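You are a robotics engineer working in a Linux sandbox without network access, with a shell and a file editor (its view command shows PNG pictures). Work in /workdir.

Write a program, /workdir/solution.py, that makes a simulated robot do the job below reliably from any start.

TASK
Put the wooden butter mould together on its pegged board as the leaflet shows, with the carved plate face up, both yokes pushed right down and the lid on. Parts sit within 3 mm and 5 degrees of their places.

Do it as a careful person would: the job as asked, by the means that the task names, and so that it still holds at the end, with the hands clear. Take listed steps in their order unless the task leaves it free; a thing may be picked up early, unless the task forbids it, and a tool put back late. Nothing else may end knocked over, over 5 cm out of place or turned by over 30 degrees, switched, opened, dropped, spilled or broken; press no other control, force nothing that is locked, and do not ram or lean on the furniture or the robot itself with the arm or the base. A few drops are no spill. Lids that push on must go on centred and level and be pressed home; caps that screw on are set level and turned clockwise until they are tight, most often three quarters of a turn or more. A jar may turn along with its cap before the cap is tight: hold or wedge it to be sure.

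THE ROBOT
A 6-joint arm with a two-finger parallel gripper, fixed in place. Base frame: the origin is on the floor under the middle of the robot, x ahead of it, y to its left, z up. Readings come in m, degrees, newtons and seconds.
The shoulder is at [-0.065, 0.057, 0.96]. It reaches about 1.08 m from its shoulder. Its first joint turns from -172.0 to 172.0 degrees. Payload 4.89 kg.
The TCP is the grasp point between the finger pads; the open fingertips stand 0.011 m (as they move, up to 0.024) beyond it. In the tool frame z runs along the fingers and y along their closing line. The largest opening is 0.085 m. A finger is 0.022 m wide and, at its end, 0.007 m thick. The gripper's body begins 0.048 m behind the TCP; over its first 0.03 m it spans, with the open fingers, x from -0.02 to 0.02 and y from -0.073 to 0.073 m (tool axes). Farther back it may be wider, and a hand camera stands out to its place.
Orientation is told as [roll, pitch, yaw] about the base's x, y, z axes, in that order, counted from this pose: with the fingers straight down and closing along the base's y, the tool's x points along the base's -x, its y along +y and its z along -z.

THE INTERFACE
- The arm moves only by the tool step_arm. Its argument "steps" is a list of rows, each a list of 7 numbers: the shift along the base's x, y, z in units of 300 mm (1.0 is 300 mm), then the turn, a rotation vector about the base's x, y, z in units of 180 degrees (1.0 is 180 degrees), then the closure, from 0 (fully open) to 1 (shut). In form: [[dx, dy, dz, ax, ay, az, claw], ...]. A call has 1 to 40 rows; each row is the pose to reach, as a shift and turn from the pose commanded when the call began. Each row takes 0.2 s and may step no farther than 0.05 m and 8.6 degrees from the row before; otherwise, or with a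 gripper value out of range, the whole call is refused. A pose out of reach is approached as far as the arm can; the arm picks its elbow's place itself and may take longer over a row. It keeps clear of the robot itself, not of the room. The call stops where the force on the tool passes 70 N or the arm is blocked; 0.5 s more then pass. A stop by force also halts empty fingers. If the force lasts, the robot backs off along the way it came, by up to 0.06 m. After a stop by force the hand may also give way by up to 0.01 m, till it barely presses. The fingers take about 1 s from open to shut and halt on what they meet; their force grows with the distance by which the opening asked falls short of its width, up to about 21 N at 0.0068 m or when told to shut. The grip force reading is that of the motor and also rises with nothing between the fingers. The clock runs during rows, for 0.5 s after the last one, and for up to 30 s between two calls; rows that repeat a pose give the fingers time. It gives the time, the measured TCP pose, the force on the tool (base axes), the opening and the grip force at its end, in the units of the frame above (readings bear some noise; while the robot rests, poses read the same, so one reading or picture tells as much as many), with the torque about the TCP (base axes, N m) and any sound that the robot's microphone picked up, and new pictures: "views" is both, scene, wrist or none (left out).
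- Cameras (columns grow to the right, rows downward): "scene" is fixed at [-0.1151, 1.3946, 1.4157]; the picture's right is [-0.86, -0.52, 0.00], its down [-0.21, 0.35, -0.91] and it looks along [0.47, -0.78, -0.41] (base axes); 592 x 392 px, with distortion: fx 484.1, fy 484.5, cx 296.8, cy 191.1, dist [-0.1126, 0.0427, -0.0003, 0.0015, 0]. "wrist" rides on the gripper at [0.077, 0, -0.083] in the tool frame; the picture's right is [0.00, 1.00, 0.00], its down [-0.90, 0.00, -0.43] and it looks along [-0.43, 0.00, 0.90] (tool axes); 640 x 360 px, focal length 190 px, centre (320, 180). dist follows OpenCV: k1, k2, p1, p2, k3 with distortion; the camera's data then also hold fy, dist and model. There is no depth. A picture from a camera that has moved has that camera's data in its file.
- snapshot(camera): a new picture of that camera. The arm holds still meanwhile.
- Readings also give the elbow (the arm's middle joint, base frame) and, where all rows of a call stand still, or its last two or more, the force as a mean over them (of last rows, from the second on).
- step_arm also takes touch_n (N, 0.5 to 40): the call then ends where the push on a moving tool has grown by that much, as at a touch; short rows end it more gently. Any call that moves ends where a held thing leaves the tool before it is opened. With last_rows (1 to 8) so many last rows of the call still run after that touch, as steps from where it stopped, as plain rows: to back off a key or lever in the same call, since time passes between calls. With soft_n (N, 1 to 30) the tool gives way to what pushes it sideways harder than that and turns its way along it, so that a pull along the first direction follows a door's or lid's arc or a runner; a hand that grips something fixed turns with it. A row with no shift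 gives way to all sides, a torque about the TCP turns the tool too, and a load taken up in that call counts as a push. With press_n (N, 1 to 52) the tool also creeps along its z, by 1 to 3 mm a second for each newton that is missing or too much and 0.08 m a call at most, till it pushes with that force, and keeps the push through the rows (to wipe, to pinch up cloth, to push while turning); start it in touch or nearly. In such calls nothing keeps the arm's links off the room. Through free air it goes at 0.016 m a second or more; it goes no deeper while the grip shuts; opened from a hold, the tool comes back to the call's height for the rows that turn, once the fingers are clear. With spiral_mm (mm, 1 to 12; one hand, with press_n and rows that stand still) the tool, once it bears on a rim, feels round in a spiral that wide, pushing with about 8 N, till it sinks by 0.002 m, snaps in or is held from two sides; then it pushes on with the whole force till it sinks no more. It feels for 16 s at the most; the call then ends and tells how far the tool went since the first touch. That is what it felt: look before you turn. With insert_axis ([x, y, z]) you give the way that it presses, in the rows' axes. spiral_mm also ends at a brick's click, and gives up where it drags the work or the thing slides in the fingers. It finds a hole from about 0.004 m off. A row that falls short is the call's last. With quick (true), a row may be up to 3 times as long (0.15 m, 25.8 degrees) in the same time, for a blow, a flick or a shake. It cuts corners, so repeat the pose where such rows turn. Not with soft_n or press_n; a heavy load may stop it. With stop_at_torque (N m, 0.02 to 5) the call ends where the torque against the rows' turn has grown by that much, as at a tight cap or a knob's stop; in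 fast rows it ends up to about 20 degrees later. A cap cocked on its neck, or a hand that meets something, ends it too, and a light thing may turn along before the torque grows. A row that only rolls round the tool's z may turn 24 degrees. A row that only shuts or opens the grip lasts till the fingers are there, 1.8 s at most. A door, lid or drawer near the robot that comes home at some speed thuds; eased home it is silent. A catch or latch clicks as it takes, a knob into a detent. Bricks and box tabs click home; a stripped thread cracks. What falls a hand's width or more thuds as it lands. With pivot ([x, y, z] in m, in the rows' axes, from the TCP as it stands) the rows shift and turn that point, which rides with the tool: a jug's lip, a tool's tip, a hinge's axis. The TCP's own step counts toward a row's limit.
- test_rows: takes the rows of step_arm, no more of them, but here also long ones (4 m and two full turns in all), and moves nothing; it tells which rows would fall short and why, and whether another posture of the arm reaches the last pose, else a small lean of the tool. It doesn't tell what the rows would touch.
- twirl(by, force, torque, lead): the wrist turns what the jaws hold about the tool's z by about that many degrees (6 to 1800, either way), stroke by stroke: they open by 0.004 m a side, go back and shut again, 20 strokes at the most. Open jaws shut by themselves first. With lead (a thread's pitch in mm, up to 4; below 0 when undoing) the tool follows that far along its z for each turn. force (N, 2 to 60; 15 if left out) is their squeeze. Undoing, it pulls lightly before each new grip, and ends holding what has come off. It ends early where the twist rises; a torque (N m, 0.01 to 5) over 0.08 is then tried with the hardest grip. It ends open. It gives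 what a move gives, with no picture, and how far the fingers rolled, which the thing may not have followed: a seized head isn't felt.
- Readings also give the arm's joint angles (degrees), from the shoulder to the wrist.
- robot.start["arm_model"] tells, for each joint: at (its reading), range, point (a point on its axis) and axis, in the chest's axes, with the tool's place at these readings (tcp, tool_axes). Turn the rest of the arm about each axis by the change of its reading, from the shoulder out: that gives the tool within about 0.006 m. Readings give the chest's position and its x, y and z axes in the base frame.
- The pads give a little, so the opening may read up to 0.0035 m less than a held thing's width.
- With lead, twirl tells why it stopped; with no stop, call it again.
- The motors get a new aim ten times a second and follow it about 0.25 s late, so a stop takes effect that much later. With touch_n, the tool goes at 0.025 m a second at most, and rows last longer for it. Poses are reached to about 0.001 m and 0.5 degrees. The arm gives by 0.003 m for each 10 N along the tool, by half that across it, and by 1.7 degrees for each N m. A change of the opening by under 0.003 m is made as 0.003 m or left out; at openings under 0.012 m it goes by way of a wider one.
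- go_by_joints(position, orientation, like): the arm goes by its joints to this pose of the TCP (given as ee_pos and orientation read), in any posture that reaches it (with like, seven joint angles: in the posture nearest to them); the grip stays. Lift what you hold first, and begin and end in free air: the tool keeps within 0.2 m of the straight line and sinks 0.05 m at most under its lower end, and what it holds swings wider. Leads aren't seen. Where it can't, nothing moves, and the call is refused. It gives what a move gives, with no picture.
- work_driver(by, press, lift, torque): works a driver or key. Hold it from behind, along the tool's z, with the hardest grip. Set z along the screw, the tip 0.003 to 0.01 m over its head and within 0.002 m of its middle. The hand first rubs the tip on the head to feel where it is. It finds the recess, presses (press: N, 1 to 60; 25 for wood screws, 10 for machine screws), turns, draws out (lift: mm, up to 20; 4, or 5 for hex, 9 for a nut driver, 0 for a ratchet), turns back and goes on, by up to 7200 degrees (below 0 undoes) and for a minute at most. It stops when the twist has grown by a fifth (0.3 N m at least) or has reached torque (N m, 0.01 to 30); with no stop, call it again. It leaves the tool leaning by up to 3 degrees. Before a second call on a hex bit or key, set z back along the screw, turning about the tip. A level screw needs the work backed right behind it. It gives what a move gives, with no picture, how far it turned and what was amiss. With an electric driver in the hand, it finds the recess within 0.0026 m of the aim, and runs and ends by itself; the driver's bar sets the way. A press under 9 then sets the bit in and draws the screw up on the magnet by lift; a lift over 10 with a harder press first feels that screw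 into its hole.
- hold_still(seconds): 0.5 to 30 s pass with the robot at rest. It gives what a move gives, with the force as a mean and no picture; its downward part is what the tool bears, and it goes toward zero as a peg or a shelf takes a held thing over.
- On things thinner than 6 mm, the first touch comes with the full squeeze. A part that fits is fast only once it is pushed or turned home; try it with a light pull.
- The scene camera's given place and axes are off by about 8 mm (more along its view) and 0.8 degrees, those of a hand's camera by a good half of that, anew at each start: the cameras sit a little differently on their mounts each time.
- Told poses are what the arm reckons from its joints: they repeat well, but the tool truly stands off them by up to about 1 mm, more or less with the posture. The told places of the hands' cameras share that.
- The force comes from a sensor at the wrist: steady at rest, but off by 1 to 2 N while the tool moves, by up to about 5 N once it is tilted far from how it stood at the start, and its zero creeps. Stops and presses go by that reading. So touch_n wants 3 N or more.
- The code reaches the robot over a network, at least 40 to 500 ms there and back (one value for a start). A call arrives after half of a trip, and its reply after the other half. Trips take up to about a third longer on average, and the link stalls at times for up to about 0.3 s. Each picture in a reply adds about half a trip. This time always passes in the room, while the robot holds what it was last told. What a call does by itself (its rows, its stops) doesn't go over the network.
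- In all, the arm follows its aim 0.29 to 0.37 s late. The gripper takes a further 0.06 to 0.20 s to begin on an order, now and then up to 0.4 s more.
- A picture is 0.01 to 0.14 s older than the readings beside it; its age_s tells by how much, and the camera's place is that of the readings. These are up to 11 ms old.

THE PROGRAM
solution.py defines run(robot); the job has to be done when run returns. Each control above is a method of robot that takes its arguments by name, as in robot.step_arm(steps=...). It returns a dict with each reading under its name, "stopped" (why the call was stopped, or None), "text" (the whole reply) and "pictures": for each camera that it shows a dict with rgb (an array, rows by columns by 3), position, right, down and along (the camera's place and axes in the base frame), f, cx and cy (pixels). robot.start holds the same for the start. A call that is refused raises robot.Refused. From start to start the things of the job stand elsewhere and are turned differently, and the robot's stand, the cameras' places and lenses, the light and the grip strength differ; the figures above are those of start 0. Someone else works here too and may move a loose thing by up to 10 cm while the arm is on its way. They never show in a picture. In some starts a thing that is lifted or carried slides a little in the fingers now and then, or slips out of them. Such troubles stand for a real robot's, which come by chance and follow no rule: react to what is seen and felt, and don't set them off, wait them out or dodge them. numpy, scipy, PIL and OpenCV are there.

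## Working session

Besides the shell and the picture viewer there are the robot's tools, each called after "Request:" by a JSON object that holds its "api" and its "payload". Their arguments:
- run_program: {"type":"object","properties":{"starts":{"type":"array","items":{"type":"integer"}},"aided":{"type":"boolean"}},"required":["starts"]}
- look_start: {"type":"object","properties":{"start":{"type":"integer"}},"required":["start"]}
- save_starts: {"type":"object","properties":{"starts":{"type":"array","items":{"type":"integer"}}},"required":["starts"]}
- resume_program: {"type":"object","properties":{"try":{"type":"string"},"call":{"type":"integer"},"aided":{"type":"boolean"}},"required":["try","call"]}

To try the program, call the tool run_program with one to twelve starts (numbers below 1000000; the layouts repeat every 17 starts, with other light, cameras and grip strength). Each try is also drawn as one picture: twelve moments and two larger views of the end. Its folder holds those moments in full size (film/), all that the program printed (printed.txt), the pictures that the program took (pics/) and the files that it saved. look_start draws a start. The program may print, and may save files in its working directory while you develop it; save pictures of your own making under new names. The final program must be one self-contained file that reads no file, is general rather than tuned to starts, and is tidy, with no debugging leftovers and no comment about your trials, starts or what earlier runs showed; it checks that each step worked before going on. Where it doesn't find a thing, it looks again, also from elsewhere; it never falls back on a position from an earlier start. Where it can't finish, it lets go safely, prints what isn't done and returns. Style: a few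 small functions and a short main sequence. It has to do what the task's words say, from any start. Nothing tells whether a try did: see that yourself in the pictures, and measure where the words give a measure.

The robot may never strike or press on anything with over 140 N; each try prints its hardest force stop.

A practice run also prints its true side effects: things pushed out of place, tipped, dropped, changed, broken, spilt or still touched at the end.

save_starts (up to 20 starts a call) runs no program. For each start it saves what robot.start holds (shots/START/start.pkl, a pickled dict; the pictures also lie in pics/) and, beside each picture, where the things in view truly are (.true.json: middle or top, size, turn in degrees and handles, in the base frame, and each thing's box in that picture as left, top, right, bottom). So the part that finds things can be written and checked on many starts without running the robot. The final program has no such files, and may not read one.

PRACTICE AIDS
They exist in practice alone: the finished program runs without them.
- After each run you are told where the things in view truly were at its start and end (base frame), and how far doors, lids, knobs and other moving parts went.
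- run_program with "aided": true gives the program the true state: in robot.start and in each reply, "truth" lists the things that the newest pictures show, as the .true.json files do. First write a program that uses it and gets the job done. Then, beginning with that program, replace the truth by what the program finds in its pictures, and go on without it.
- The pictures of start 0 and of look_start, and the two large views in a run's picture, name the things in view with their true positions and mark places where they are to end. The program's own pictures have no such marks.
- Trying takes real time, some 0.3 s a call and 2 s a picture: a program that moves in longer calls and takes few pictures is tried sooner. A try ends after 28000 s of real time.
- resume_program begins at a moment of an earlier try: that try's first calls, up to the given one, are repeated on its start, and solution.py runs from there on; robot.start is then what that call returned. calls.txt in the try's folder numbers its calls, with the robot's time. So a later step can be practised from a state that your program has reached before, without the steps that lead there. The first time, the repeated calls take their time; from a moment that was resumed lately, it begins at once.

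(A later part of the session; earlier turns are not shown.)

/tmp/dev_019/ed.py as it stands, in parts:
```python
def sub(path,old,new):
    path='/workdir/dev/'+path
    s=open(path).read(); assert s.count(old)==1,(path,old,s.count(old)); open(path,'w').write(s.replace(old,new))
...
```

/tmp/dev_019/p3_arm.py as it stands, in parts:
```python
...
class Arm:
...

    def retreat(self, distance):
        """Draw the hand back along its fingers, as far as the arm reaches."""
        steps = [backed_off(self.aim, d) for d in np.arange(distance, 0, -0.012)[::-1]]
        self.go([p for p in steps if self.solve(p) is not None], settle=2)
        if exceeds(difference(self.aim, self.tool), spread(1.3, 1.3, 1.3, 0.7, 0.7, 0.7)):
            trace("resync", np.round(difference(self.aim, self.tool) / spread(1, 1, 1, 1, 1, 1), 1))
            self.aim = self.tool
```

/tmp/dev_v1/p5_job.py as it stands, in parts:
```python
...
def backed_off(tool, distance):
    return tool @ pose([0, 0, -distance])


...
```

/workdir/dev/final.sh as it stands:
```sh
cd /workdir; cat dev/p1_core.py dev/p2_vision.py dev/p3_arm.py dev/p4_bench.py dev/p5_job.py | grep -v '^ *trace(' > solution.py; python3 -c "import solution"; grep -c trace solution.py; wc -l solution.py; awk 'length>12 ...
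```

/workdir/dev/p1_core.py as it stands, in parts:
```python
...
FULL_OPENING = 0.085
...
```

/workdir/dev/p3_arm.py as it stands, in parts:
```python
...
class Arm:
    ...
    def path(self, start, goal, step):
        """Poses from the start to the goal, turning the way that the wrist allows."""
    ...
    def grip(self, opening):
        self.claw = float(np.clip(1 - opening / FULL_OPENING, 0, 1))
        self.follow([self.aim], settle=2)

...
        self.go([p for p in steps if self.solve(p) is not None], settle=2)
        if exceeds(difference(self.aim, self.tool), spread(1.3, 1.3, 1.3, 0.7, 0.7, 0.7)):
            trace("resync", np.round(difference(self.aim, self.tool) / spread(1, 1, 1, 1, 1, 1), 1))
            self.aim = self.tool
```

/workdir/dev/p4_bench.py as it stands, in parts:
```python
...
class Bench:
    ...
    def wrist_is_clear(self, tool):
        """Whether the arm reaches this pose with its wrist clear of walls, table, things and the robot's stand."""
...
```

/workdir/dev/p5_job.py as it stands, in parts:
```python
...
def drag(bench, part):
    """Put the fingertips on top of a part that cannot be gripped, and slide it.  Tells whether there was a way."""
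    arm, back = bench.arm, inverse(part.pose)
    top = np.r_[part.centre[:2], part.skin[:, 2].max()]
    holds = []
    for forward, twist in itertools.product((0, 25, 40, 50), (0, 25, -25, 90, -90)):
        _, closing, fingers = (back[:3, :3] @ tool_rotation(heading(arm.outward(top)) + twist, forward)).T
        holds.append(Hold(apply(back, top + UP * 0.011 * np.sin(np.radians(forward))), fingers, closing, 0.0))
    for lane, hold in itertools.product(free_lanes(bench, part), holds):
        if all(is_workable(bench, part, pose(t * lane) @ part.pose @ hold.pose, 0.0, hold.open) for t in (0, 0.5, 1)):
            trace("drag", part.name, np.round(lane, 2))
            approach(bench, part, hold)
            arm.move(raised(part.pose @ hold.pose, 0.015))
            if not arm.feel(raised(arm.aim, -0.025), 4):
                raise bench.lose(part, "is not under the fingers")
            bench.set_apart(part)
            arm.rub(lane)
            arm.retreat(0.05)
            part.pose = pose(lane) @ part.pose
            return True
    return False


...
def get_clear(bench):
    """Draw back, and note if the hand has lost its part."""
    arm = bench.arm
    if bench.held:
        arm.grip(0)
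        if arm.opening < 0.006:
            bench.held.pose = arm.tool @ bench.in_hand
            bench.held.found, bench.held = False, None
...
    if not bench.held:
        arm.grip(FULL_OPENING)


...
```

```bash
cd /workdir && python3 - <<'E'
import sys; sys.path.insert(0,'dev')
from ed import *
sub('p3_arm.py','''    def retreat(self, distance):
        """Draw the hand back along its fingers, as far as the arm reaches."""
        steps = [backed_off(self.aim, d) for d in np.arange(distance, 0, -0.012)[::-1]]
''','''    def retreat(self, distance, way=backed_off):
        """Draw the hand back, along its fingers unless told otherwise, as far as the arm reaches."""
        steps = [way(self.aim, d) for d in np.arange(distance, 0, -0.012)[::-1]]
''')
sub('p5_job.py','''    arm.retreat(0.05)
    if not bench.held:
        arm.grip(FULL_OPENING)
''','''    arm.retreat(0.05, backed_off if bench.wrist_is_clear(backed_off(arm.aim, 0.05)) else raised)
    if not bench.held:
        arm.grip(FULL_OPENING)
''')
E
sh dev/final.sh; sed -n 1,330p dev/p2_vision.py
```

```text
0
1575 solution.py

# ---------------------------------------------------------------- models

def box(half_length, half_width, bottom, top, x=0.0, y=0.0):
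    return np.array([[x - half_length, y - half_width, bottom], [x + half_length, y + half_width, top]]) * MM


def lattice(*coordinates):
    return np.stack(np.meshgrid(*coordinates, indexing="ij"), -1)


def skin_of(boxes, pitch):
    """Points all over the faces of these boxes."""
    points = []
    for low, high in boxes:
        grid = lattice(*[np.linspace(a, b, int((b - a) / pitch) + 2) for a, b in zip(low, high)])
        points.append(grid[((grid == low) | (grid == high)).any(-1)])
    return np.vstack(points)


class Shape:
    """Boxes less cuts, with x the long way and z up.  Bumps are round bits without sharp edges."""

    def __init__(self, colour, solids, cuts=(), bumps=(), pitch=0.005):
        planes = [np.unique([b[:, axis] for b in [*solids, *cuts]]) for axis in range(3)]
        centres = lattice(*[(p[1:] + p[:-1]) / 2 for p in planes])
        filled = np.zeros(centres.shape[:3], bool)
        for index, (low, high) in enumerate([*solids, *cuts]):
            filled[((centres > low) & (centres < high)).all(-1)] = index < len(solids)
        cells = np.stack([lattice(*[p[:-1] for p in planes]), lattice(*[p[1:] for p in planes])], -2)
        self.colour, self.main_box = colour, solids[-1]
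        self.boxes = np.array([*cells[filled], *bumps])
        self.bounds = np.array([[p[0] for p in planes], [p[-1] for p in planes]])
        self.size = self.bounds[1] - self.bounds[0]
        self.centre = self.bounds.mean(0)
        self.symmetric = bool((filled == filled[::-1, ::-1]).all() and np.allclose(planes[1], -planes[1][::-1]))
        self.skin = skin_of([*solids, *bumps], pitch)
        self.middles, self.spans, self.faces = map(np.array, zip(*self.edge_pieces(planes, filled)))

    def distance(self, points):
        """The least distance of these points from the shape's outer box; below zero inside it."""
        beyond = np.maximum(self.skin.min(0) - points, points - self.skin.max(0))
        return (np.linalg.norm(np.maximum(beyond, 0), axis=1) + np.minimum(beyond.max(1), 0)).min()

    def with_edges(self, chosen):
        """The same shape with only some of its edge pieces."""
        shape = copy.copy(self)
        shape.middles, shape.spans, shape.faces = self.middles[chosen], self.spans[chosen], self.faces[chosen]
        return shape

    @staticmethod
    def edge_pieces(planes, filled):
        """Short pieces of the outside edges: middle, span and the normals of their two faces."""
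        for a, b, c in ((0, 1, 2), (1, 2, 0), (2, 0, 1)):
            cell = np.pad(filled, 1).transpose(a, b, c)[1:-1]
            around = np.stack([cell[:, :-1, :-1], cell[:, :-1, 1:], cell[:, 1:, :-1], cell[:, 1:, 1:]], -1)
            for i, j, k in np.argwhere(around.sum(-1) == 1):
                start, length = planes[a][i], planes[a][i + 1] - planes[a][i]
                corner, axes = around[i, j, k].argmax(), np.eye(3)[[a, b, c]]
                faces = axes[1:] * [[1 - 2 * (corner // 2)], [1 - 2 * (corner % 2)]]
                count = round(length / np.clip(length / 4, 0.005, 0.009))
                for n in range(count):
                    middle = np.array([start + (n + 0.5) * length / count, planes[b][j], planes[c][k]]) @ axes
                    yield middle, axes[0] * length / count, faces


BOTH = (-1, 1)
BEVEL = 0.8 * MM
BOARD = Shape("pale", [box(130, 65, 0, 22)], [box(113.7, 6.7, 12, 22, y=34 * s) for s in BOTH],
              [box(4, 4, 22, 30, x=48 * s) for s in BOTH])
PLATE = Shape("pale", [box(64, 27, 0, 16)])
SIDE = Shape("pale", [box(113, 6, 0, 72)],
             [box(6.7, 2.6, 0, 72, x=71 * s, y=3.4) for s in BOTH] + [box(7.7, 6, 60, 72, x=94 * s) for s in BOTH])
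END = Shape("pale", [box(32.5, 6, 0, 62)])
YOKE = Shape("red", [box(54, 7, 0, 38)], [box(6.7, 7, 0, 12, x=34 * s) for s in BOTH])
LID = Shape("pale", [box(64, 27, 0, 12), box(74, 40, 12, 19)], bumps=[box(15, 15, 19, 50)])
LONG_HOLDER = Shape("wood", [box(125, 50, 0, 22)])
SHORT_HOLDER = Shape("wood", [box(50, 45, 0, 22)])
LEAFLET = Shape("white", [box(210, 96, 0, 2)], pitch=0.015,
                bumps=[box(210, 96 - 16 * n, 44 * n, 44 * n + 44, y=16 * n) for n in range(6)])


class Thing:
    def __init__(self, name, shape, place=np.eye(4)):
        self.name, self.shape, self.pose = name, shape, place
        self.found = self.handled = False

    @property
    def centre(self):
        return apply(self.pose, self.shape.centre)

    @property
    def skin(self):
        return apply(self.pose, self.shape.skin)

    @property
    def level_frame(self):
        """Axes at the centre with z up and x along one of the thing's level edges."""
        edge = self.pose[:3, int(abs(self.pose[2, 0]) > 0.7)]
        return pose(self.centre, turn("z", heading(edge)))

    def reverse(self):
        self.pose = self.pose @ pose(UP * self.shape.size, turn("y", 180))

    def encloses(self, point):
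        point = apply(inverse(self.pose), point)
        return ((point > self.shape.boxes[:, 0] - MM) & (point < self.shape.boxes[:, 1] + MM)).all(1).any()

    def hides(self, points, eye):
        """Which of the points this thing hides from the eye."""
        back = inverse(self.pose)
        points = apply(back, points)
        rays = unit(apply(back, eye) - points) + 1e-9
        hidden = np.zeros(len(points), bool)
        near = np.linalg.norm(np.cross(self.shape.centre - points, rays), axis=1) < np.linalg.norm(self.shape.size)
        depths = (self.shape.boxes - points[near, None, None]) / rays[near, None, None]
        enter, leave = depths.min(2).max(-1), depths.max(2).min(-1)
        hidden[near] = (leave > np.maximum(enter, 0) + 0.3 * MM).any(1)
        return hidden


def hand_slabs(opening):
    """The hand as rounded slabs, mirrored in y: x from, x to, (y, z) of both ends, radius."""
    h, t = opening / 2 / MM, fingertip(opening) / MM
    crank = np.radians(39 - 46 * opening / FULL_OPENING)
    knuckle = 30.6 + 31.7 * np.cos(crank), -83 + 31.7 * np.sin(crank)
    return MM * np.array([[-11, 11, h + 3.7, t - 3.7, h + 3.7, t - 36, 3.7],
                          [-8, 8, h + 8, t - 20, h + 8, t - 44, 6],
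                          [-13.5, 13.5, h + 8, t - 44.6, h + 26, t - 50.6, 6],
                          [-19.5, 19.5, h + 7.8, t - 44.6, 12.7, -76.6, 6],
                          [-13.5, 13.5, h + 26, t - 50.6, *knuckle, 6.5],
                          [-20, 20, 0, -68, 15, -68, 20],
                          [-60, 40, 0, -120, 0, -280, 40],
                          [40, 100, 0, -100, 5, -100, 25]])


def slab_points(slab):
    x0, x1, y0, z0, y1, z1, radius = slab
    return np.array([[x, y + radius * np.cos(a), z + radius * np.sin(a)] for x in (x0, x1)
                     for y, z in ((y0, z0), (y1, z1)) for a in np.arange(8) * np.pi / 4])


def hand_points(opening):
    return np.vstack([slab_points(slab) * [1, side, 1] for slab in hand_slabs(opening) for side in BOTH])


def hand_distance(points, opening):
    """The least distance of these points, in the tool's frame, from the hand."""
    points = points[np.argsort(np.linalg.norm(points - [0.02, 0, -0.05], axis=1))[:6000]]
    x, profile, gaps = points[:, 0], np.c_[np.abs(points[:, 1]), points[:, 2]], []
    for x0, x1, y0, z0, y1, z1, radius in hand_slabs(opening):
        line, offsets = np.array([y1 - y0, z1 - z0]), profile - [y0, z0]
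        beside = np.linalg.norm(offsets - np.outer(np.clip(offsets @ line / (line @ line), 0, 1), line), axis=1)
        gaps.append(np.hypot(np.maximum(np.maximum(x0 - x, x - x1), 0), np.maximum(beside - radius, 0)).min())
    return min(gaps)


# ---------------------------------------------------------------- pictures

def camera_pose(picture):
    axes = np.array([picture["right"], picture["down"], picture["along"]]).T
    return pose(picture["position"], Rotation.from_matrix(axes).as_matrix())


class View:
    """One wrist picture.  The mount is a shared, growing correction of the camera's told place."""

    def __init__(self, picture, tool, opening, mount):
        rgb = cv2.GaussianBlur(picture["rgb"].astype(np.float32), (0, 0), 0.6)
        self.image = np.dstack([rgb, 2 * (rgb[..., 0] - rgb[..., 1])])
        self.told = camera_pose(picture)
        self.focal, self.middle = picture["f"], np.array([picture["cx"], picture["cy"]]) - 0.5
        self.tool, self.opening, self.mount = tool, opening, mount
        self.clear = self.beside_the_hand()

    @property
    def camera(self):
        return self.told @ self.mount

    def project(self, points):
        local = apply(inverse(self.camera), points)
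        return (local[..., :2] / np.maximum(local[..., 2:], 1e-3) * self.focal + self.middle).astype(np.float32)

    def beside_the_hand(self):
        """Mask of the pixels that neither the hand nor the picture's border spoils."""
        mask = np.zeros(self.image.shape[:2], np.float32)
        mask[3:-3, 3:-3] = 1
        for slab, side in itertools.product(hand_slabs(self.opening)[:6], BOTH):
            self.blank(mask, apply(self.tool, slab_points(slab) * [1, side, 1]))
        calibrated = not np.allclose(self.mount, np.eye(4))
        return cv2.erode(mask, np.ones((5, 5) if calibrated else (31, 31)), borderValue=1) * mask

    def sample(self, layer, points):
        return cv2.remap(layer, self.project(points), None, cv2.INTER_LINEAR)

    def blank(self, mask, points, margin=0):
        """Clear the mask inside the outline of these points."""
        if len(points):
            outline = cv2.convexHull(self.project(points).clip(-5000, 5000).round().astype(np.int32))
            cv2.fillConvexPoly(mask, outline, 0)
            cv2.polylines(mask, [outline], True, 0, 1 + 2 * margin)

    def coloured(self, colour):
        """Mask of one class of colours, balanced on the grey body of the hand."""
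        red, green, blue = np.log(self.image[..., :3] + 4).transpose(2, 0, 1)
        hand = np.s_[-22:-4, 290:350]
        redness, warmth = red - green - (red - green)[hand].mean(), red - blue - (red - blue)[hand].mean()
        table = cv2.blur(redness, (3, 3)) < -0.1
        brightness = green - np.median(green[table]) if table.any() else green - green.mean()
        wood = (warmth > 0.2) & (redness > 0)
        return {"table": table, "wood": wood, "red": wood & (redness > 0.27),
                "pale": wood & (redness < 0.33) & (brightness > -0.35),
                "white": ~table & (warmth < 0.2) & (brightness > 0)}[colour].astype(np.float32)


# ---------------------------------------------------------------- fitting models to edges

class Edges:
    """The visible edge pieces of some things in one view, and the picture's edges across each."""

    STEP = 0.25

    def __init__(self, view, things, others):
        eye = view.camera[:3, 3]
        corners = np.vstack([apply(t.pose, t.shape.middles) for t in things])
        spans = np.vstack([t.shape.spans @ t.pose[:3, :3].T for t in things])
        faces = np.vstack([t.shape.faces @ t.pose[:3, :3].T for t in things])
        facing = np.einsum("nfk,nk->nf", faces, unit(eye - corners))
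        crease = facing.min(1) > 0
        rounding = unit(np.einsum("nfk,nf->nk", faces, np.where(crease[:, None], 1, np.abs(facing[:, ::-1]))))
        points = corners + BEVEL * (rounding - faces.sum(1))
        ends = np.stack([points - 0.35 * spans, points + 0.35 * spans], 1)
        along = np.diff(view.project(ends), axis=1)[:, 0]
        grazed = facing.min(1) < np.minimum(0.6 * np.linalg.norm(eye - corners, axis=1), 0.12)
        seen = (facing.max(1) > 0) & ~(crease & grazed) & (np.linalg.norm(along, axis=1) > 1)
        seen &= view.sample(view.clear, ends).min(1) > 0.9
        for thing in [*things, *others]:
            seen[seen] = ~thing.hides(corners[seen], eye)
        self.view, self.points, self.along = view, points[seen], along[seen]
        self.pixels = view.project(self.points)
        self.across = unit(self.along[:, ::-1] * [-1, 1])
        self.weights = np.where(crease[seen], 0.4, 1.0) * np.minimum(np.linalg.norm(self.along, axis=1) / 3, 1)
        self.local = apply(inverse(view.camera), self.points)
        slant = (self.across * self.local[:, :2]).sum(1) / self.local[:, 2]
        self.gradient = np.c_[self.across, -slant] * view.focal / self.local[:, 2:]

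    def by_motion(self, frame):
        """Pixels across each piece for small motions of the things in this frame."""
        gradient = self.gradient @ self.view.camera[:3, :3].T @ frame[:3, :3]
        return np.hstack([gradient, np.cross(apply(inverse(frame), self.points), gradient)])

    def by_mount(self):
        return -np.hstack([self.gradient, np.cross(self.local, self.gradient)])

    def peaks(self, reach):
        """Strength (0 to 1) of the picture's edges at offsets up to reach pixels across each piece."""
        offsets = np.arange(-reach - 0.5, reach + 0.6, self.STEP)
        line = self.pixels[:, None] + offsets[:, None] * self.across[:, None]
        profile = np.mean([cv2.remap(self.view.image, (line + t * self.along[:, None]).astype(np.float32), None,
                                     cv2.INTER_CUBIC, borderMode=cv2.BORDER_REPLICATE)
                           for t in np.linspace(-0.5, 0.5, 5)], axis=0)
        slope = cv2.blur(np.linalg.norm(profile[:, 4:] - profile[:, :-4], axis=2), (3, 1))
        peak = (slope >= cv2.dilate(slope, np.ones((1, 7)))) & (slope > 0.4 * cv2.dilate(slope, np.ones((1, 25))))
        return peak * slope ** 2 / (slope ** 2 + 70)


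def gather(edges, reach):
    """Offsets, and edge strengths and weights of the pieces, over several views."""
    strengths = np.vstack([e.peaks(reach) for e in edges])
    return np.linspace(-reach, reach, strengths.shape[1]), strengths, np.concatenate([e.weights for e in edges])


def visible_edges(views, things, others):
    return [e for e in (Edges(view, things, others) for view in views) if len(e.points)]


def roam(edges, slopes, sigma):
    """The motion, within about sigma, that lays most pieces on edges: an annealed random search."""
    blur = np.median(np.linalg.norm(slopes * sigma, axis=1))
    reach = int(np.clip(2.5 * np.percentile(np.linalg.norm(slopes * sigma, axis=1), 80), 3, 45))
    offsets, strengths, weights = gather(edges, reach)
    scaled, rng = slopes * sigma, np.random.default_rng(0)
    rarity = (scaled @ np.linalg.inv(scaled.T @ scaled + np.eye(len(sigma))) * scaled).sum(1)
    weights, chosen = weights * np.sqrt(rarity + 1e-6), rng.permutation(len(weights))[:250]
    strengths, weights, slopes = strengths[chosen] * weights[chosen, None], weights[chosen], slopes[chosen]
    elite, scale = np.zeros((1, len(sigma))), 1.0
    while True:
        width = max(0.8, 0.25 * blur * scale)
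        merit = np.zeros_like(strengths)
        for size in (0.5, 1.0, 1.6):
            merit += cv2.dilate(strengths, np.ones((1, 1 + 2 * int(size * width / Edges.STEP))))
        merit[:, [0, -1]] = 0
        strides = rng.normal(size=(2500, len(sigma))) * sigma * scale
        strides[:1000] *= np.eye(len(sigma))[rng.choice(np.flatnonzero(sigma), 1000)] / scale
        tries = np.vstack([elite, elite[rng.integers(len(elite), size=2500)] + strides])
        index = np.clip((tries @ slopes.T + reach) / Edges.STEP + 0.5, 0, len(offsets) - 1).astype(int)
        score = merit[np.arange(len(weights)), index].sum(1) / weights.sum() / 3
        score -= 0.003 * ((tries / (sigma + 1e-9)) ** 2).sum(1)
        elite = tries[np.argsort(-score)[:40]]
        if blur * scale < 1:
            return elite[0]
        scale *= 0.55


def settle(edges, slopes, sigma, moved):
    """Robust least squares on the nearest edges, with a prior that counts the motion so far."""
    offsets, strengths, weights = gather(edges, 4)
    scaled, change = slopes * sigma, np.zeros(len(sigma))
    for width in (1.5, 1.0, 0.7, 0.5):
        misses = offsets - (scaled @ change)[:, None]
        merit = strengths / (1 + (misses / width) ** 2) ** 2
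        trust = merit.max(1) * weights / 0.7 ** 2
        change = np.linalg.solve(scaled.T * trust @ scaled + np.eye(len(sigma)),
                                 scaled.T @ (trust * offsets[merit.argmax(1)]) - moved / (sigma + 1e-9))
    return change * sigma


def support(views, things, others, unseen=0.0):
    """The share of the visible edge pieces that lie on edges of the pictures."""
    edges = visible_edges(views, things, others)
    if sum(len(e.points) for e in edges) < 10:
        return unseen
    offsets, strengths, weights = gather(edges, 4)
    return float(np.average((strengths * np.exp(-(offsets / 1.4) ** 4)).max(1), weights=weights))


def fit(views, things, others, sigma, frame=None, mount_sigma=np.zeros(6)):
    """Move the things as one body (and the camera's mount, if free) onto the edges.  Gives the support."""
    frame = things[0].level_frame if frame is None else frame
    sigma, moved = np.r_[sigma, mount_sigma], np.zeros(12)
```

```bash
cd /workdir && sed -n 330,560p dev/p2_vision.py; tail -5 dev/p4_bench.py
```

```text
    sigma, moved = np.r_[sigma, mount_sigma], np.zeros(12)
    for breadth in (1.0, 0.8, 0.25, None, None):
        edges = visible_edges(views, things, others)
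        if not edges:
            return 0.0
        slopes = np.vstack([np.hstack([e.by_motion(frame), e.by_mount()]) for e in edges])
        change = roam(edges, slopes, sigma * breadth) if breadth else settle(edges, slopes, sigma, moved)
        moved += change
        motion = frame @ nudge(change[:6]) @ inverse(frame)
        for thing in things:
            thing.pose = motion @ thing.pose
        views[0].mount[:] = views[0].mount @ nudge(change[6:])
    return support(views, things, others)


# ---------------------------------------------------------------- searching

class Table:
    """The table top, with x pointing away from the robot.  Until it is seen, it is taken to lie ahead."""

    def __init__(self, views, base, height=TABLE_GUESS):
        grid = lattice(*[np.arange(-1.7, 1.7, 0.01)] * 2, [height])[:, :, 0]
        green = sum(view.sample(view.coloured("table") * view.clear, grid) for view in views) > 0.5
        green = cv2.morphologyEx(green.astype(np.uint8), cv2.MORPH_OPEN, np.ones((5, 5)))
        if not green.any():
            green[np.linalg.norm(grid[..., :2] - base[:2] - [0.5, 0], axis=2) < 0.3] = 1
        _, labels, stats, _ = cv2.connectedComponentsWithStats(green)
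        top = grid[labels == 1 + stats[1:, cv2.CC_STAT_AREA].argmax()]
        middle, size, yaw = cv2.minAreaRect(top[:, :2].astype(np.float32))
        yaw += 90 * (size[0] > size[1])
        yaw += 180 * (turn("z", yaw)[:2, 0] @ (middle - base[:2]) < 0)
        self.pose, self.half = pose([*middle, height], turn("z", yaw)), np.sort(size) / 2
        self.height, self.yaw, self.middle = height, yaw, top.mean(0)
        stand = base[:2] + 0.25 * np.array(list(itertools.product(BOTH, BOTH)))
        self.room = cv2.convexHull(np.vstack([top[:, :2], stand]).astype(np.float32))

    def inset(self, point):
        """How far a point is inside the space between the robot and the table's far edges, where no wall can be."""
        return cv2.pointPolygonTest(self.room, tuple(point[:2].tolist()), True)

    def corners(self):
        return apply(self.pose, lattice(*np.outer(self.half, BOTH), [0]).reshape(-1, 3))


def locate_leaflet(views, table):
    """The pose on the table in which a leaning sheet covers the most white and has the most table beside it."""
    sheet = lattice(np.linspace(-0.19, 0.19, 7), [0], np.linspace(0.015, 0.2, 5)).reshape(-1, 3)
    border = np.vstack([sheet[:5] - [0.04, 0, 0], sheet[-5:] + [0.04, 0, 0], sheet[::5] - [0, 0.03, 0.015]])
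    points = np.vstack([sheet, border])
    points[:, 1] += 0.73 * points[:, 2] - 0.096
    white, green = [[v.coloured(colour) * v.clear for v in views] for colour in ("white", "table")]
    rng, scale, limits = np.random.default_rng(0), np.array([0.4, 0.5, 2.0]), np.r_[table.half - 0.06, np.inf]
    elite = np.zeros((1, 3))
    for _ in range(9):
        tries = (elite[rng.integers(len(elite), size=6000)] + rng.normal(size=(6000, 3)) * scale).clip(-limits, limits)
        rotations = Rotation.from_euler("z", tries[:, 2]).as_matrix()
        places = apply(table.pose, points @ rotations.transpose(0, 2, 1) + (tries * [1, 1, 0])[:, None])
        score = sum(view.sample(w - g, places[:, :len(sheet)]).mean(1) + view.sample(g, places[:, len(sheet):]).mean(1)
                    for view, w, g in zip(views, white, green))
        elite, scale = tries[np.argsort(-score)[:40]], scale * 0.5
    return table.pose @ pose(elite[0] * [1, 1, 0], turn("z", np.degrees(elite[0, 2])))


def outlines(views, others, colour, size, height, region, count=4, cell=0.003):
    """The likeliest places (x, y, yaw) of a level rectangle of this colour and size at this height."""
    (x0, y0), (x1, y1) = region[:, :2].min(0), region[:, :2].max(0)
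    grid = lattice(np.arange(x0, x1, cell), np.arange(y0, y1, cell), [height])[:, :, 0]
    ridges, filled, seen = 0j, 0.0, 0.3
    for view in views:
        clear = view.clear.copy()
        for skin in (other.skin for other in others):
            view.blank(clear, skin[skin[:, 2] > height - 4 * MM])
        clear = cv2.erode(view.sample(clear, grid), np.ones((3, 3)))
        image = view.sample(view.image, grid)
        slope = cv2.Sobel(image, -1, 0, 1, scale=1 / 8) + 1j * cv2.Sobel(image, -1, 1, 0, scale=1 / 8)
        ridges = ridges + clear * (slope ** 2).sum(2) / ((np.abs(slope) ** 2).sum(2) + 100)
        filled = filled + clear * view.sample(view.coloured(colour), grid)
        seen = seen + clear
    ridges, filled = (ridges / seen).astype(np.complex64), (filled / seen).astype(np.float32)
    radius = int(np.hypot(*size) / 2 / cell) + 3
    window = lattice(*[np.arange(-radius, radius + 1) * cell] * 2)
    best, best_yaw = np.full(filled.shape, -1.0), np.zeros(filled.shape)
    for yaw in np.arange(0, 180, min(8, np.degrees(3.5 * cell / max(size)))):
        beyond = np.abs(window @ turn("z", yaw)[:2, :2]) - np.array(size) / 2
        ends, flanks = [(np.exp(-(beyond[..., a] / cell / 1.2) ** 2) * (beyond[..., 1 - a] < 0)) for a in (0, 1)]
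        inside = (beyond.max(-1) < -cell / 2).astype(float)
        border = 0.4 * ends / ends.sum() - 0.6 * flanks / flanks.sum()
        score = cv2.filter2D((ridges * np.exp(-2j * np.radians(yaw))).real.astype(np.float32), -1, border)
        score += 0.6 * cv2.filter2D(filled, -1, inside / inside.sum())
        best_yaw[score > best], best = yaw, np.maximum(score, best)
    peaks = np.argwhere((best == cv2.dilate(best, np.ones((9, 9)))) & (best > 0.45))
    return [(*grid[i, j, :2], best_yaw[i, j]) for i, j in sorted(peaks, key=lambda p: -best[tuple(p)])[:count]]


def shift_group(things, lead_pose):
    """Move the things as one body until the first has this pose."""
    motion = lead_pose @ inverse(things[0].pose)
    for thing in things:
        thing.pose = motion @ thing.pose


def search(views, things, others, region, rests, count=4):
    """Put the things where they fit best in the region.  Rests are the first one's possible (rotation, floor)."""
    shape, best = things[0].shape, (0.0, things[0].pose)
    for rotation, floor in rests:
        size = np.abs(rotation @ shape.size)
        for x, y, yaw in outlines(views, others, shape.colour, size[:2], floor + size[2], region, count):
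            for flip in (0, 180)[:1 + (len(things) > 1 or not shape.symmetric)]:
                shift_group(things, pose([x, y, floor + size[2] / 2], turn("z", yaw + flip) @ rotation)
                            @ pose(-shape.centre))
                score = fit(views, things, others, spread(8, 10, 0.5, 0, 0, 4))
                if score > best[0] and not any(other.encloses(things[0].centre) for other in others):
                    best = score, things[0].pose
    shift_group(things, best[1])
    return best[0]


# ---------------------------------------------------------------- searching for a part that lies anyhow

CORNERS = lattice(BOTH, BOTH, BOTH).reshape(-1, 3)
BOX_EDGES = np.array([(a, b) for a, b in itertools.combinations(range(8), 2) if (CORNERS[a] != CORNERS[b]).sum() == 1])


class StrayEdges:
    """The edges in a view that no known thing explains, sorted into eight directions."""

    def __init__(self, view, others, colour):
        slope = cv2.Sobel(view.image, -1, 1, 0) + 1j * cv2.Sobel(view.image, -1, 0, 1)
        slope = np.sqrt((slope ** 2).sum(2))
        stray = cv2.Canny(slope.real.astype(np.int16), slope.imag.astype(np.int16), 40, 80, L2gradient=True)
        known = Edges(view, others, [])
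        lines = known.pixels[:, None] + 0.75 * np.array(BOTH)[:, None] * known.along[:, None]
        cv2.polylines(stray, list(lines.round().astype(np.int32)), False, 0, 2)
        aligned = [np.abs(np.sin(np.angle(slope) - k * np.pi / 8)) > np.cos(0.33) for k in range(8)]
        self.distances = np.array([cv2.distanceTransform((stray * view.clear * a == 0).astype(np.uint8), cv2.DIST_L2, 3)
                                   for a in aligned])
        self.view, self.filled = view, np.where(view.clear, view.coloured("red" if colour == "red" else "wood"), 0.5)

    def rate(self, centres, rotations, half, blur):
        """How well boxes in these poses match the edges, to within blur pixels, and the colour."""
        view, (height, width) = self.view, self.filled.shape
        corners = view.project(centres[:, None] + (CORNERS * half) @ rotations.transpose(0, 2, 1))
        corners = corners.clip(0, np.float32([width - 1, height - 1]))
        start, run = corners[:, BOX_EDGES[:, 0]], np.diff(corners[:, BOX_EDGES], axis=2)[:, :, 0]
        direction = np.round(np.arctan2(run[..., 1], run[..., 0]) * 8 / np.pi).astype(int) % 8
        x, y = np.array([start + t * run + 0.5 for t in (0.1, 0.3, 0.5, 0.7, 0.9)], int).transpose(3, 0, 1, 2)
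        hits = np.where(view.clear[y, x], 1 / (1 + (self.distances[direction, y, x] / blur) ** 2), 0.25).mean(0)
        eye, outward = np.einsum("nk,nkj->nj", view.camera[:3, 3] - centres, rotations), CORNERS[BOX_EDGES].mean(1)
        weights = np.array([0, 1, 0.4])[(eye[:, None] * outward > half).sum(2)] * np.sqrt((outward == 0) @ half)
        x, y = (0.7 * corners + 0.3 * corners.mean(1, keepdims=True) + 0.5).astype(int).T
        return (hits * weights).sum(1) / (weights.sum(1) + 1e-9) + 0.4 * self.filled[y, x].mean(0)


def random_rests(spot, reach, half, count, rng):
    """Centres and rotations of boxes that lie or lean round a spot on the table, or on top of other things."""
    odds = 1 / half[::-1] / (1 / half).sum()
    stands = np.array([np.eye(3), turn("x", 90), turn("y", 90)])[rng.choice(3, count, p=odds)]
    tilts = rng.normal(size=(count, 3)) * rng.choice([0, 0.15, 0.6], (count, 1))
    rotations = from_rotvec(np.outer(rng.uniform(0, 2 * np.pi, count), UP)) @ from_rotvec(tilts) @ stands
    heights = np.abs(rotations[:, 2]) @ half + rng.uniform(-0.06, 0.09, count).clip(0)
    return spot + np.c_[rng.normal(size=(count, 2)) * reach, heights], rotations


def likely_boxes(views, shape, others, spot, reach):
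    """Poses of the shape's main box on stray edges: many random ones climb uphill, and the best go on."""
    half, rng = np.diff(shape.main_box, axis=0)[0] / 2, np.random.default_rng()
    strays = [StrayEdges(view, others, shape.colour) for view in views]
    levers = np.sqrt((half ** 2).sum() - half ** 2)

    def rate(centres, rotations, blur):
        sunk = np.maximum(spot[2] - 2 * MM + np.abs(rotations[:, 2]) @ half - centres[:, 2], 0)
        return np.mean([s.rate(centres, rotations, half, blur) for s in strays], axis=0) - 20 * sunk

    centres, rotations = random_rests(spot, reach, half, 100000, rng)
    for count, blur in ((2400, 6), (900, 4), (300, 2.5), (100, 1.5)):
        scores = rate(centres, rotations, blur)
        best = np.argsort(-scores)[:count]
        centres, rotations, scores = centres[best], rotations[best], scores[best]
        for _ in range(50):
            strides = rng.normal(size=(count, 6)) * (rng.random((count, 6)) < 0.4) * blur * 1.2 * MM
            moved = centres + np.einsum("njk,nk->nj", rotations, strides[:, :3])
            turned = rotations @ from_rotvec(strides[:, 3:] / levers)
            tried = rate(moved, turned, blur)
            better = tried > scores
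            centres[better], rotations[better], scores[better] = moved[better], turned[better], tried[better]
    boxes, extents = [], np.hstack([centres, np.abs(rotations * half).reshape(-1, 9)])
    for index in np.argsort(-scores):
        if all(np.abs(extents[index] - extents[other]).max() > 2 * MM for other in boxes):
            boxes.append(index)
    trace("boxes", np.round(scores[boxes[:5]], 2))
    return [pose(centres[index], rotations[index]) for index in boxes[:4]]


def search_anyhow(views, part, others, spot, reach):
    """Put the part where it fits best round the spot, however it is tilted.  Gives the support."""
    shape, best = part.shape, (0.0, part.pose)
    flips = [np.eye(3), turn("y", 90 if shape is END else 180), turn("z", 180), turn("x", 180)]
    guesses = [place @ pose(rotation=flip) @ pose(-shape.main_box.mean(0))
               for place in likely_boxes(views, shape, others, spot, reach) for flip in flips[:4 - 2 * shape.symmetric]]
    for part.pose in [part.pose, *guesses]:
        score = fit(views, [part], others, spread(2, 2, 2, 2, 2, 2), frame=part.pose @ pose(shape.centre))
        if score > best[0] and not any(other.encloses(part.centre) for other in others if other.name != "holder"):
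            best = score, part.pose
    part.pose = best[1]
    return best[0]


def is_reversed(views, part):
    """Whether an end or the plate, whose outlines look alike both ways up, is modelled the wrong way up."""
    if part.shape is not PLATE:
        return part.shape is END and part.pose[2, 2] < 0
    facing = [unit(apply(inverse(part.pose), view.camera[:3, 3]) - PLATE.centre)[2] for view in views]
    view, slant = max(zip(views, facing), key=lambda pair: abs(pair[1]))
    face = apply(part.pose, lattice(np.arange(-38, 39), np.arange(-14, 15), [16 * (slant > 0)])[:, :, 0] * MM)
    shades, clear = view.sample(view.image, face)[..., 1] + 1, view.sample(view.clear, face) > 0.9
    if abs(slant) < 0.4 or clear.sum() < 800:
        return False
    contrast = shades / cv2.morphologyEx(shades, cv2.MORPH_CLOSE, np.ones((13, 13)))
    carved = np.percentile(contrast[clear], 6) < 0.8
    trace("carving", round(np.percentile(contrast[clear], 6), 2), round(slant, 2))
    return carved != (slant > 0)
                mark(group, any(support(views, some, self.others(*some)) > GOOD_FIT for some in (group, group[:1])))
            for group in [group for group in self.groups if not (group[0].handled or group[0].found)]:
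                mark(group, self.find(views, group) > GOOD_FIT)
            if all(group[0].found for group in self.groups):
                return
```

Request:
{"api": "run_program", "payload": {"starts": [55,56,57,58,59,60]}}

```text
start 55: the program ran to its end; ended at 1337 s after 611 calls; force stops 0; side effects: none; picture: runs/035_start55/film.png
truly, at the start (base frame, m): mould board middle [0.749, 0.02, 0.755], turned 172.0 degrees; carved plate middle [0.743, -0.362, 0.748], turned 16.0 degrees; long mould side middle [0.806, 0.335, 0.786], turned -83.0 degrees; short mould end middle [0.824, -0.168, 0.781], turned -83.0 degrees; locking yoke middle [0.601, 0.48, 0.759], turned -77.0 degrees; long mould side middle [0.863, 0.342, 0.786], turned 97.0 degrees; short mould end middle [0.831, -0.226, 0.781], turned -83.0 degrees; locking yoke middle [0.509, 0.168, 0.759], turned 47.0 degrees; mould lid middle [0.587, -0.181, 0.765], turned -86.0 degrees
truly, at the end (base frame, m): mould board middle [0.748, 0.02, 0.755], turned 173.0 degrees; long mould side middle [0.752, 0.054, 0.788], turned 173.0 degrees; short mould end middle [0.677, 0.03, 0.793], turned 173.0 degrees; locking yoke middle [0.654, 0.032, 0.819], turned -7.0 degrees; long mould side middle [0.743, -0.013, 0.788], turned -7.0 degrees; short mould end middle [0.818, 0.012, 0.793], turned 173.0 degrees; locking yoke middle [0.841, 0.009, 0.819], turned -7.0 degrees; mould lid middle [0.747, 0.021, 0.837], turned -7.0 degrees; short draining holder middle [0.828, -0.197, 0.751], turned -83.0 degrees; butter mould leaflet middle [1.072, 0.102, 0.873], turned -78.0 degrees; long draining holder middle [0.834, 0.338, 0.751], turned -83.0 degrees
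Setback: the arm stopped short (stopped in row 2: the held thing left the tool; the commanded pose is now the measured one).
Setback: the arm stopped short (stopped in row 3: the held thing left the tool; the commanded pose is now the measured one).
Setback: the arm stopped short (stopped in row 5: the held thing left the tool; the commanded pose is now the measured one).
Setback: the arm stopped short (stopped in row 4: the held thing left the tool; the commanded pose is now the measured one).
Setback: the yoke does not lie as it did.
Setback: the arm stopped short (stopped in row 5: the held thing left the tool; the commanded pose is now the measured one).
The butter mould is assembled.

start 56: the program ran to its end; ended at 589 s after 296 calls; force stops 0; side effects: none; picture: runs/035_start56/film.png
truly, at the start (base frame, m): mould board middle [0.67, 0.144, 0.755], turned 4.0 degrees; carved plate middle [0.639, -0.298, 0.748], turned -166.0 degrees; long mould side middle [0.765, 0.396, 0.786], turned -80.0 degrees; short mould end middle [0.745, -0.04, 0.781], turned -92.0 degrees; locking yoke middle [0.629, 0.517, 0.759], turned 100.0 degrees; long mould side middle [0.822, 0.406, 0.786], turned 100.0 degrees; short mould end middle [0.743, -0.098, 0.781], turned -92.0 degrees; locking yoke middle [0.614, 0.334, 0.759], turned 78.0 degrees; mould lid middle [0.582, -0.102, 0.765], turned -9.0 degrees; short draining holder middle [0.744, -0.069, 0.751], turned -92.0 degrees
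truly, at the end (base frame, m): mould board middle [0.671, 0.144, 0.755], turned 4.0 degrees; long mould side middle [0.668, 0.177, 0.788], turned -176.0 degrees; locking yoke middle [0.577, 0.137, 0.819], turned 4.0 degrees; long mould side middle [0.673, 0.11, 0.788], turned 4.0 degrees; locking yoke middle [0.764, 0.151, 0.819], turned 4.0 degrees; mould lid middle [0.67, 0.144, 0.837], turned 4.0 degrees; short draining holder middle [0.744, -0.069, 0.751], turned -92.0 degrees; long draining holder middle [0.793, 0.401, 0.751], turned -80.0 degrees; butter mould leaflet middle [1.03, 0.189, 0.873], turned -99.0 degrees
The butter mould is assembled.

start 57: the program ran to its end; ended at 624 s after 286 calls; force stops 0; side effects: none; picture: runs/035_start57/film.png
truly, at the start (base frame, m): mould board middle [0.508, 0.518, 0.755], turned 144.0 degrees; carved plate middle [0.763, 0.216, 0.748], turned -96.0 degrees; long mould side middle [0.279, 0.75, 0.786], turned -43.0 degrees; short mould end middle [0.694, 0.435, 0.781], turned -51.0 degrees; locking yoke middle [0.148, 0.662, 0.759], turned -31.0 degrees; long mould side middle [0.319, 0.792, 0.786], turned 137.0 degrees; short mould end middle [0.73, 0.39, 0.781], turned -51.0 degrees; locking yoke middle [0.285, 0.452, 0.759], turned 57.0 degrees; mould lid middle [0.535, 0.249, 0.765], turned 141.0 degrees; long draining holder middle [0.299, 0.771, 0.751], turned -43.0 degrees
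truly, at the end (base frame, m): mould board middle [0.507, 0.517, 0.755], turned 144.0 degrees; long mould side middle [0.527, 0.546, 0.788], turned 144.0 degrees; short mould end middle [0.45, 0.56, 0.793], turned -35.0 degrees; locking yoke middle [0.431, 0.573, 0.819], turned -35.0 degrees; long mould side middle [0.487, 0.49, 0.788], turned -36.0 degrees; locking yoke middle [0.584, 0.463, 0.819], turned 144.0 degrees; mould lid middle [0.507, 0.517, 0.837], turned 144.0 degrees; short draining holder middle [0.712, 0.413, 0.751], turned -51.0 degrees; butter mould leaflet middle [0.746, 0.688, 0.873], turned -56.0 degrees; long draining holder middle [0.299, 0.771, 0.751], turned -43.0 degrees
The butter mould is assembled.

start 58: the program ran to its end; ended at 589 s after 294 calls; force stops 0; side effects: none; picture: runs/035_start58/film.png
truly, at the start (base frame, m): mould board middle [0.56, -0.268, 0.755], turned -19.0 degrees; carved plate middle [0.8, -0.702, 0.748], turned -101.0 degrees; long mould side middle [0.709, -0.024, 0.786], turned -89.0 degrees; short mould end middle [0.724, -0.425, 0.781], turned -84.0 degrees; locking yoke middle [0.592, 0.109, 0.759], turned 92.0 degrees; long mould side middle [0.767, -0.023, 0.786], turned 91.0 degrees; short mould end middle [0.731, -0.482, 0.781], turned -84.0 degrees; locking yoke middle [0.562, -0.012, 0.759], turned -90.0 degrees; mould lid middle [0.477, -0.492, 0.765], turned -47.0 degrees; short draining holder middle [0.728, -0.453, 0.751], turned -84.0 degrees
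truly, at the end (base frame, m): mould board middle [0.555, -0.27, 0.755], turned -19.0 degrees; long mould side middle [0.543, -0.302, 0.788], turned -19.0 degrees; locking yoke middle [0.465, -0.239, 0.819], turned -19.0 degrees; long mould side middle [0.565, -0.238, 0.788], turned 161.0 degrees; locking yoke middle [0.643, -0.302, 0.819], turned 161.0 degrees; mould lid middle [0.554, -0.269, 0.837], turned -19.0 degrees; short draining holder middle [0.728, -0.453, 0.751], turned -84.0 degrees; long draining holder middle [0.738, -0.023, 0.751], turned -89.0 degrees; butter mould leaflet middle [0.976, -0.343, 0.873], turned -101.0 degrees
The butter mould is assembled.

start 59: the program ran to its end; ended at 831 s after 360 calls; force stops 0; side effects: none; picture: runs/035_start59/film.png
truly, at the start (base frame, m): mould board middle [0.723, -0.072, 0.755], turned 15.0 degrees; carved plate middle [0.76, -0.396, 0.748], turned 74.0 degrees; long mould side middle [0.804, 0.244, 0.786], turned -76.0 degrees; short mould end middle [0.768, -0.221, 0.781], turned -89.0 degrees; locking yoke middle [0.576, 0.229, 0.759], turned 103.0 degrees; long mould side middle [0.86, 0.257, 0.786], turned 104.0 degrees; short mould end middle [0.769, -0.279, 0.781], turned -89.0 degrees; locking yoke middle [0.663, 0.12, 0.759], turned 39.0 degrees; mould lid middle [0.492, -0.328, 0.765], turned -103.0 degrees; short draining holder middle [0.769, -0.25, 0.751], turned -89.0 degrees
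truly, at the end (base frame, m): mould board middle [0.721, -0.076, 0.755], turned 15.0 degrees; long mould side middle [0.729, -0.109, 0.788], turned 15.0 degrees; short mould end middle [0.652, -0.094, 0.793], turned -166.0 degrees; locking yoke middle [0.63, -0.1, 0.819], turned 14.0 degrees; long mould side middle [0.713, -0.042, 0.788], turned -165.0 degrees; locking yoke middle [0.812, -0.052, 0.819], turned 14.0 degrees; mould lid middle [0.721, -0.075, 0.837], turned 15.0 degrees; short draining holder middle [0.769, -0.25, 0.751], turned -89.0 degrees; long draining holder middle [0.832, 0.251, 0.751], turned -76.0 degrees; butter mould leaflet middle [1.085, -0.081, 0.873], turned -86.0 degrees
Setback: the arm stopped short (stopped in row 5: the held thing left the tool; the commanded pose is now the measured one).
Setback: the plate is not clear of the fingers.
The butter mould is assembled.

start 60: the program ran to its end; ended at 838 s after 378 calls; force stops 0; side effects: none; picture: runs/035_start60/film.png
truly, at the start (base frame, m): mould board middle [0.565, 0.237, 0.755], turned 160.0 degrees; carved plate middle [0.647, -0.228, 0.748], turned 173.0 degrees; long mould side middle [0.693, 0.558, 0.786], turned -93.0 degrees; short mould end middle [0.802, 0.059, 0.781], turned -130.0 degrees; locking yoke middle [0.428, 0.486, 0.759], turned 27.0 degrees; long mould side middle [0.75, 0.555, 0.786], turned 87.0 degrees; short mould end middle [0.765, 0.014, 0.781], turned -130.0 degrees; locking yoke middle [0.589, 0.508, 0.759], turned 11.0 degrees; mould lid middle [0.602, 0.03, 0.765], turned -3.0 degrees
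truly, at the end (base frame, m): mould board middle [0.565, 0.239, 0.755], turned 160.0 degrees; long mould side middle [0.576, 0.271, 0.788], turned 160.0 degrees; locking yoke middle [0.652, 0.207, 0.819], turned -20.0 degrees; long mould side middle [0.553, 0.208, 0.788], turned -20.0 degrees; short mould end middle [0.498, 0.263, 0.793], turned -20.0 degrees; locking yoke middle [0.477, 0.272, 0.819], turned -20.0 degrees; mould lid middle [0.565, 0.239, 0.837], turned -20.0 degrees; short draining holder middle [0.783, 0.036, 0.751], turned -130.0 degrees; long draining holder middle [0.725, 0.523, 0.751], turned -95.0 degrees
Setback: the arm stopped short (stopped in row 4: the held thing left the tool; the commanded pose is now the measured one).
Setback: the long side does not lie as it did.
The butter mould is assembled.
```

View /workdir/runs/035_start55/film.png

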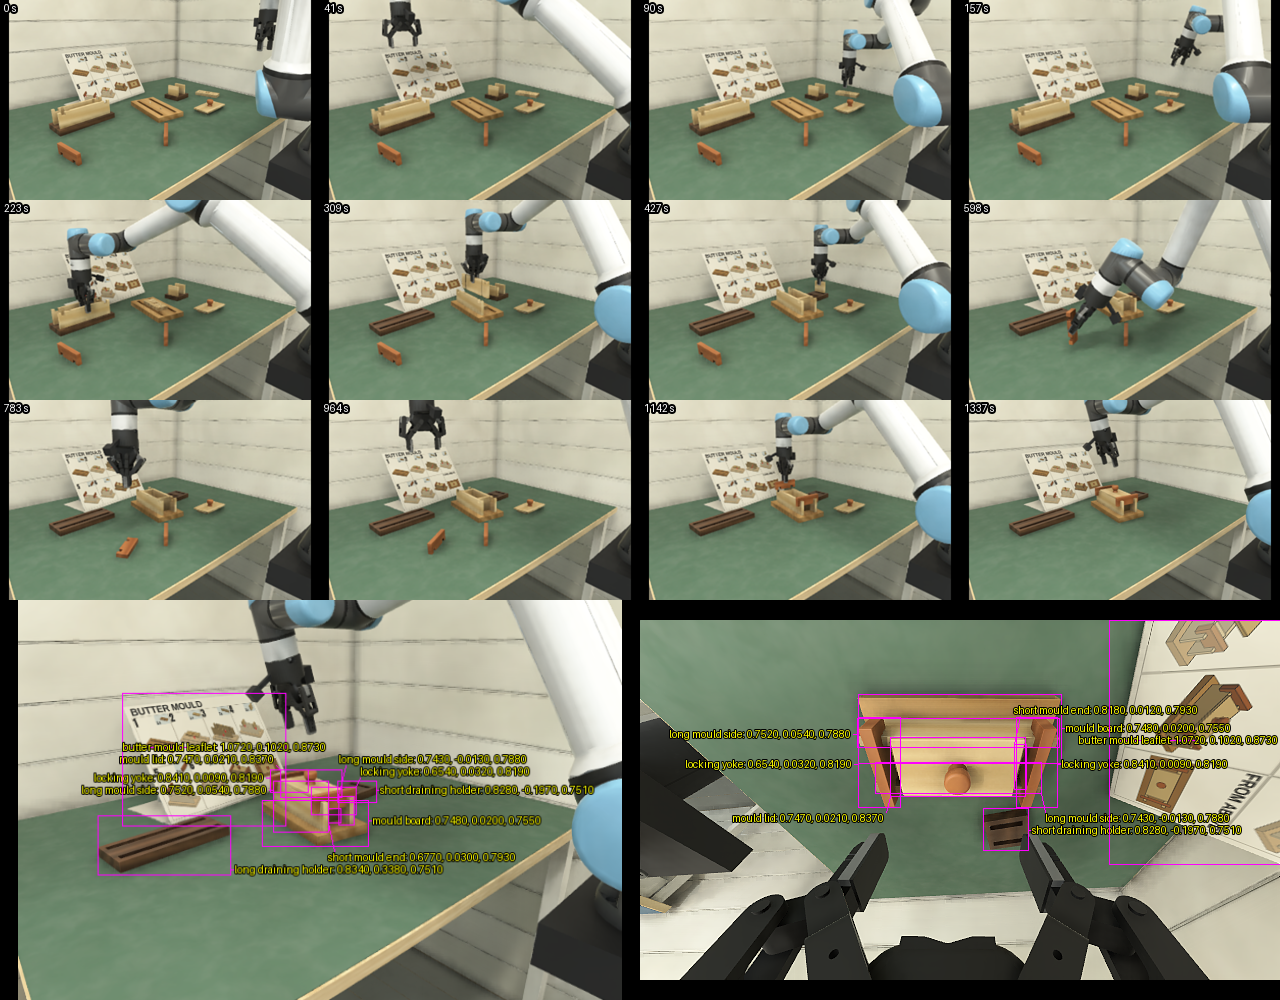

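View /workdir/runs/035_start60/film.png

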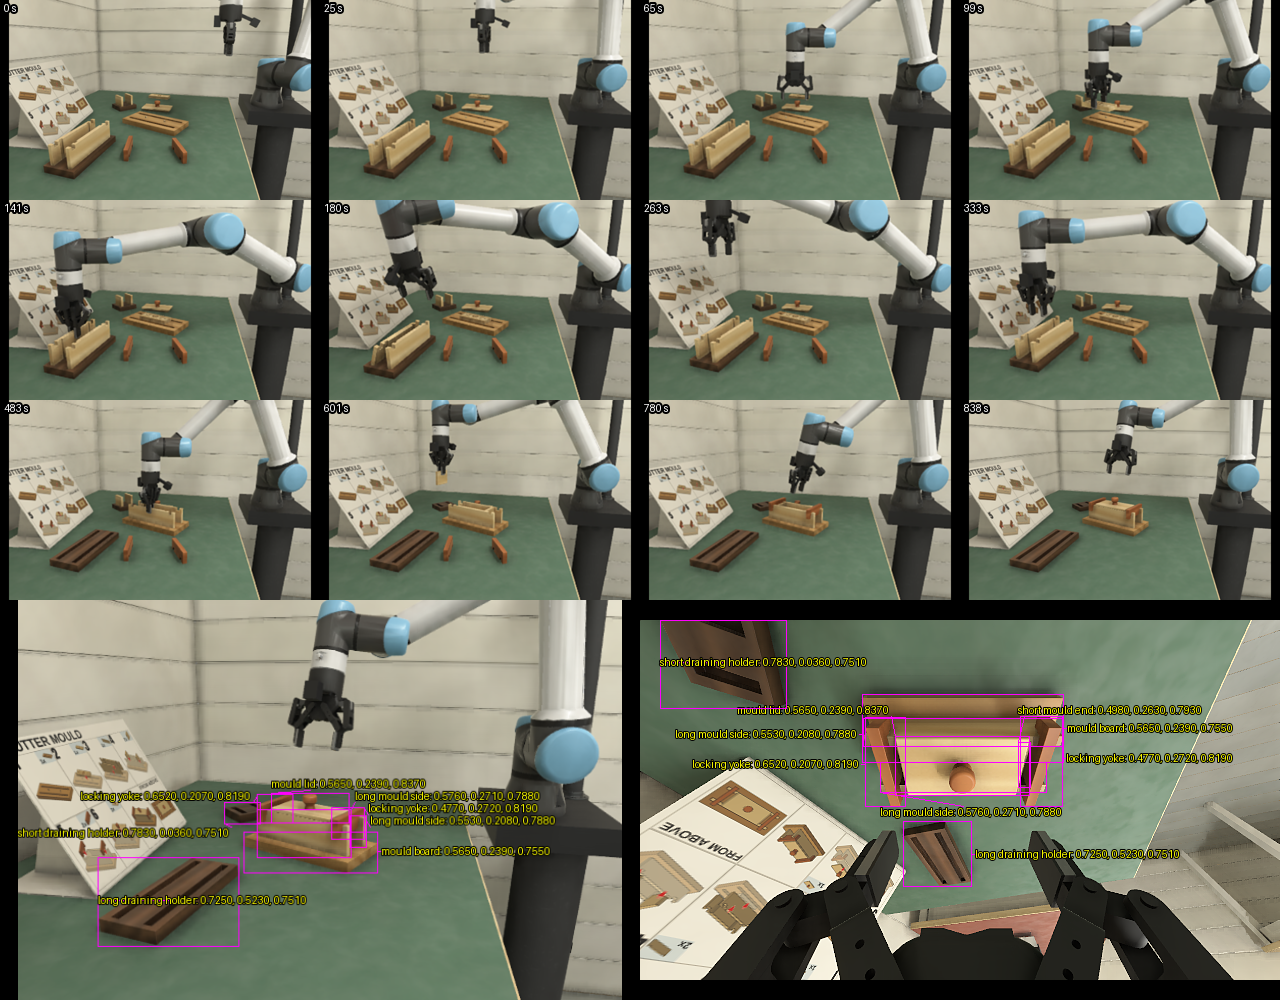

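```bash
cd /workdir && ls runs/035_start60 && grep -n "left the tool" runs/035_start*/calls.txt | cut -c1-250; head -5 runs/035_start60/calls.txt | cut -c1-250
```

```text
calls.txt
film
film.png
pics
printed.txt
solution.py
1 2.2 s step_arm
2 3.8 s step_arm
3 5.1 s step_arm
4 8.0 s step_arm
5 8.2 s snapshot
```

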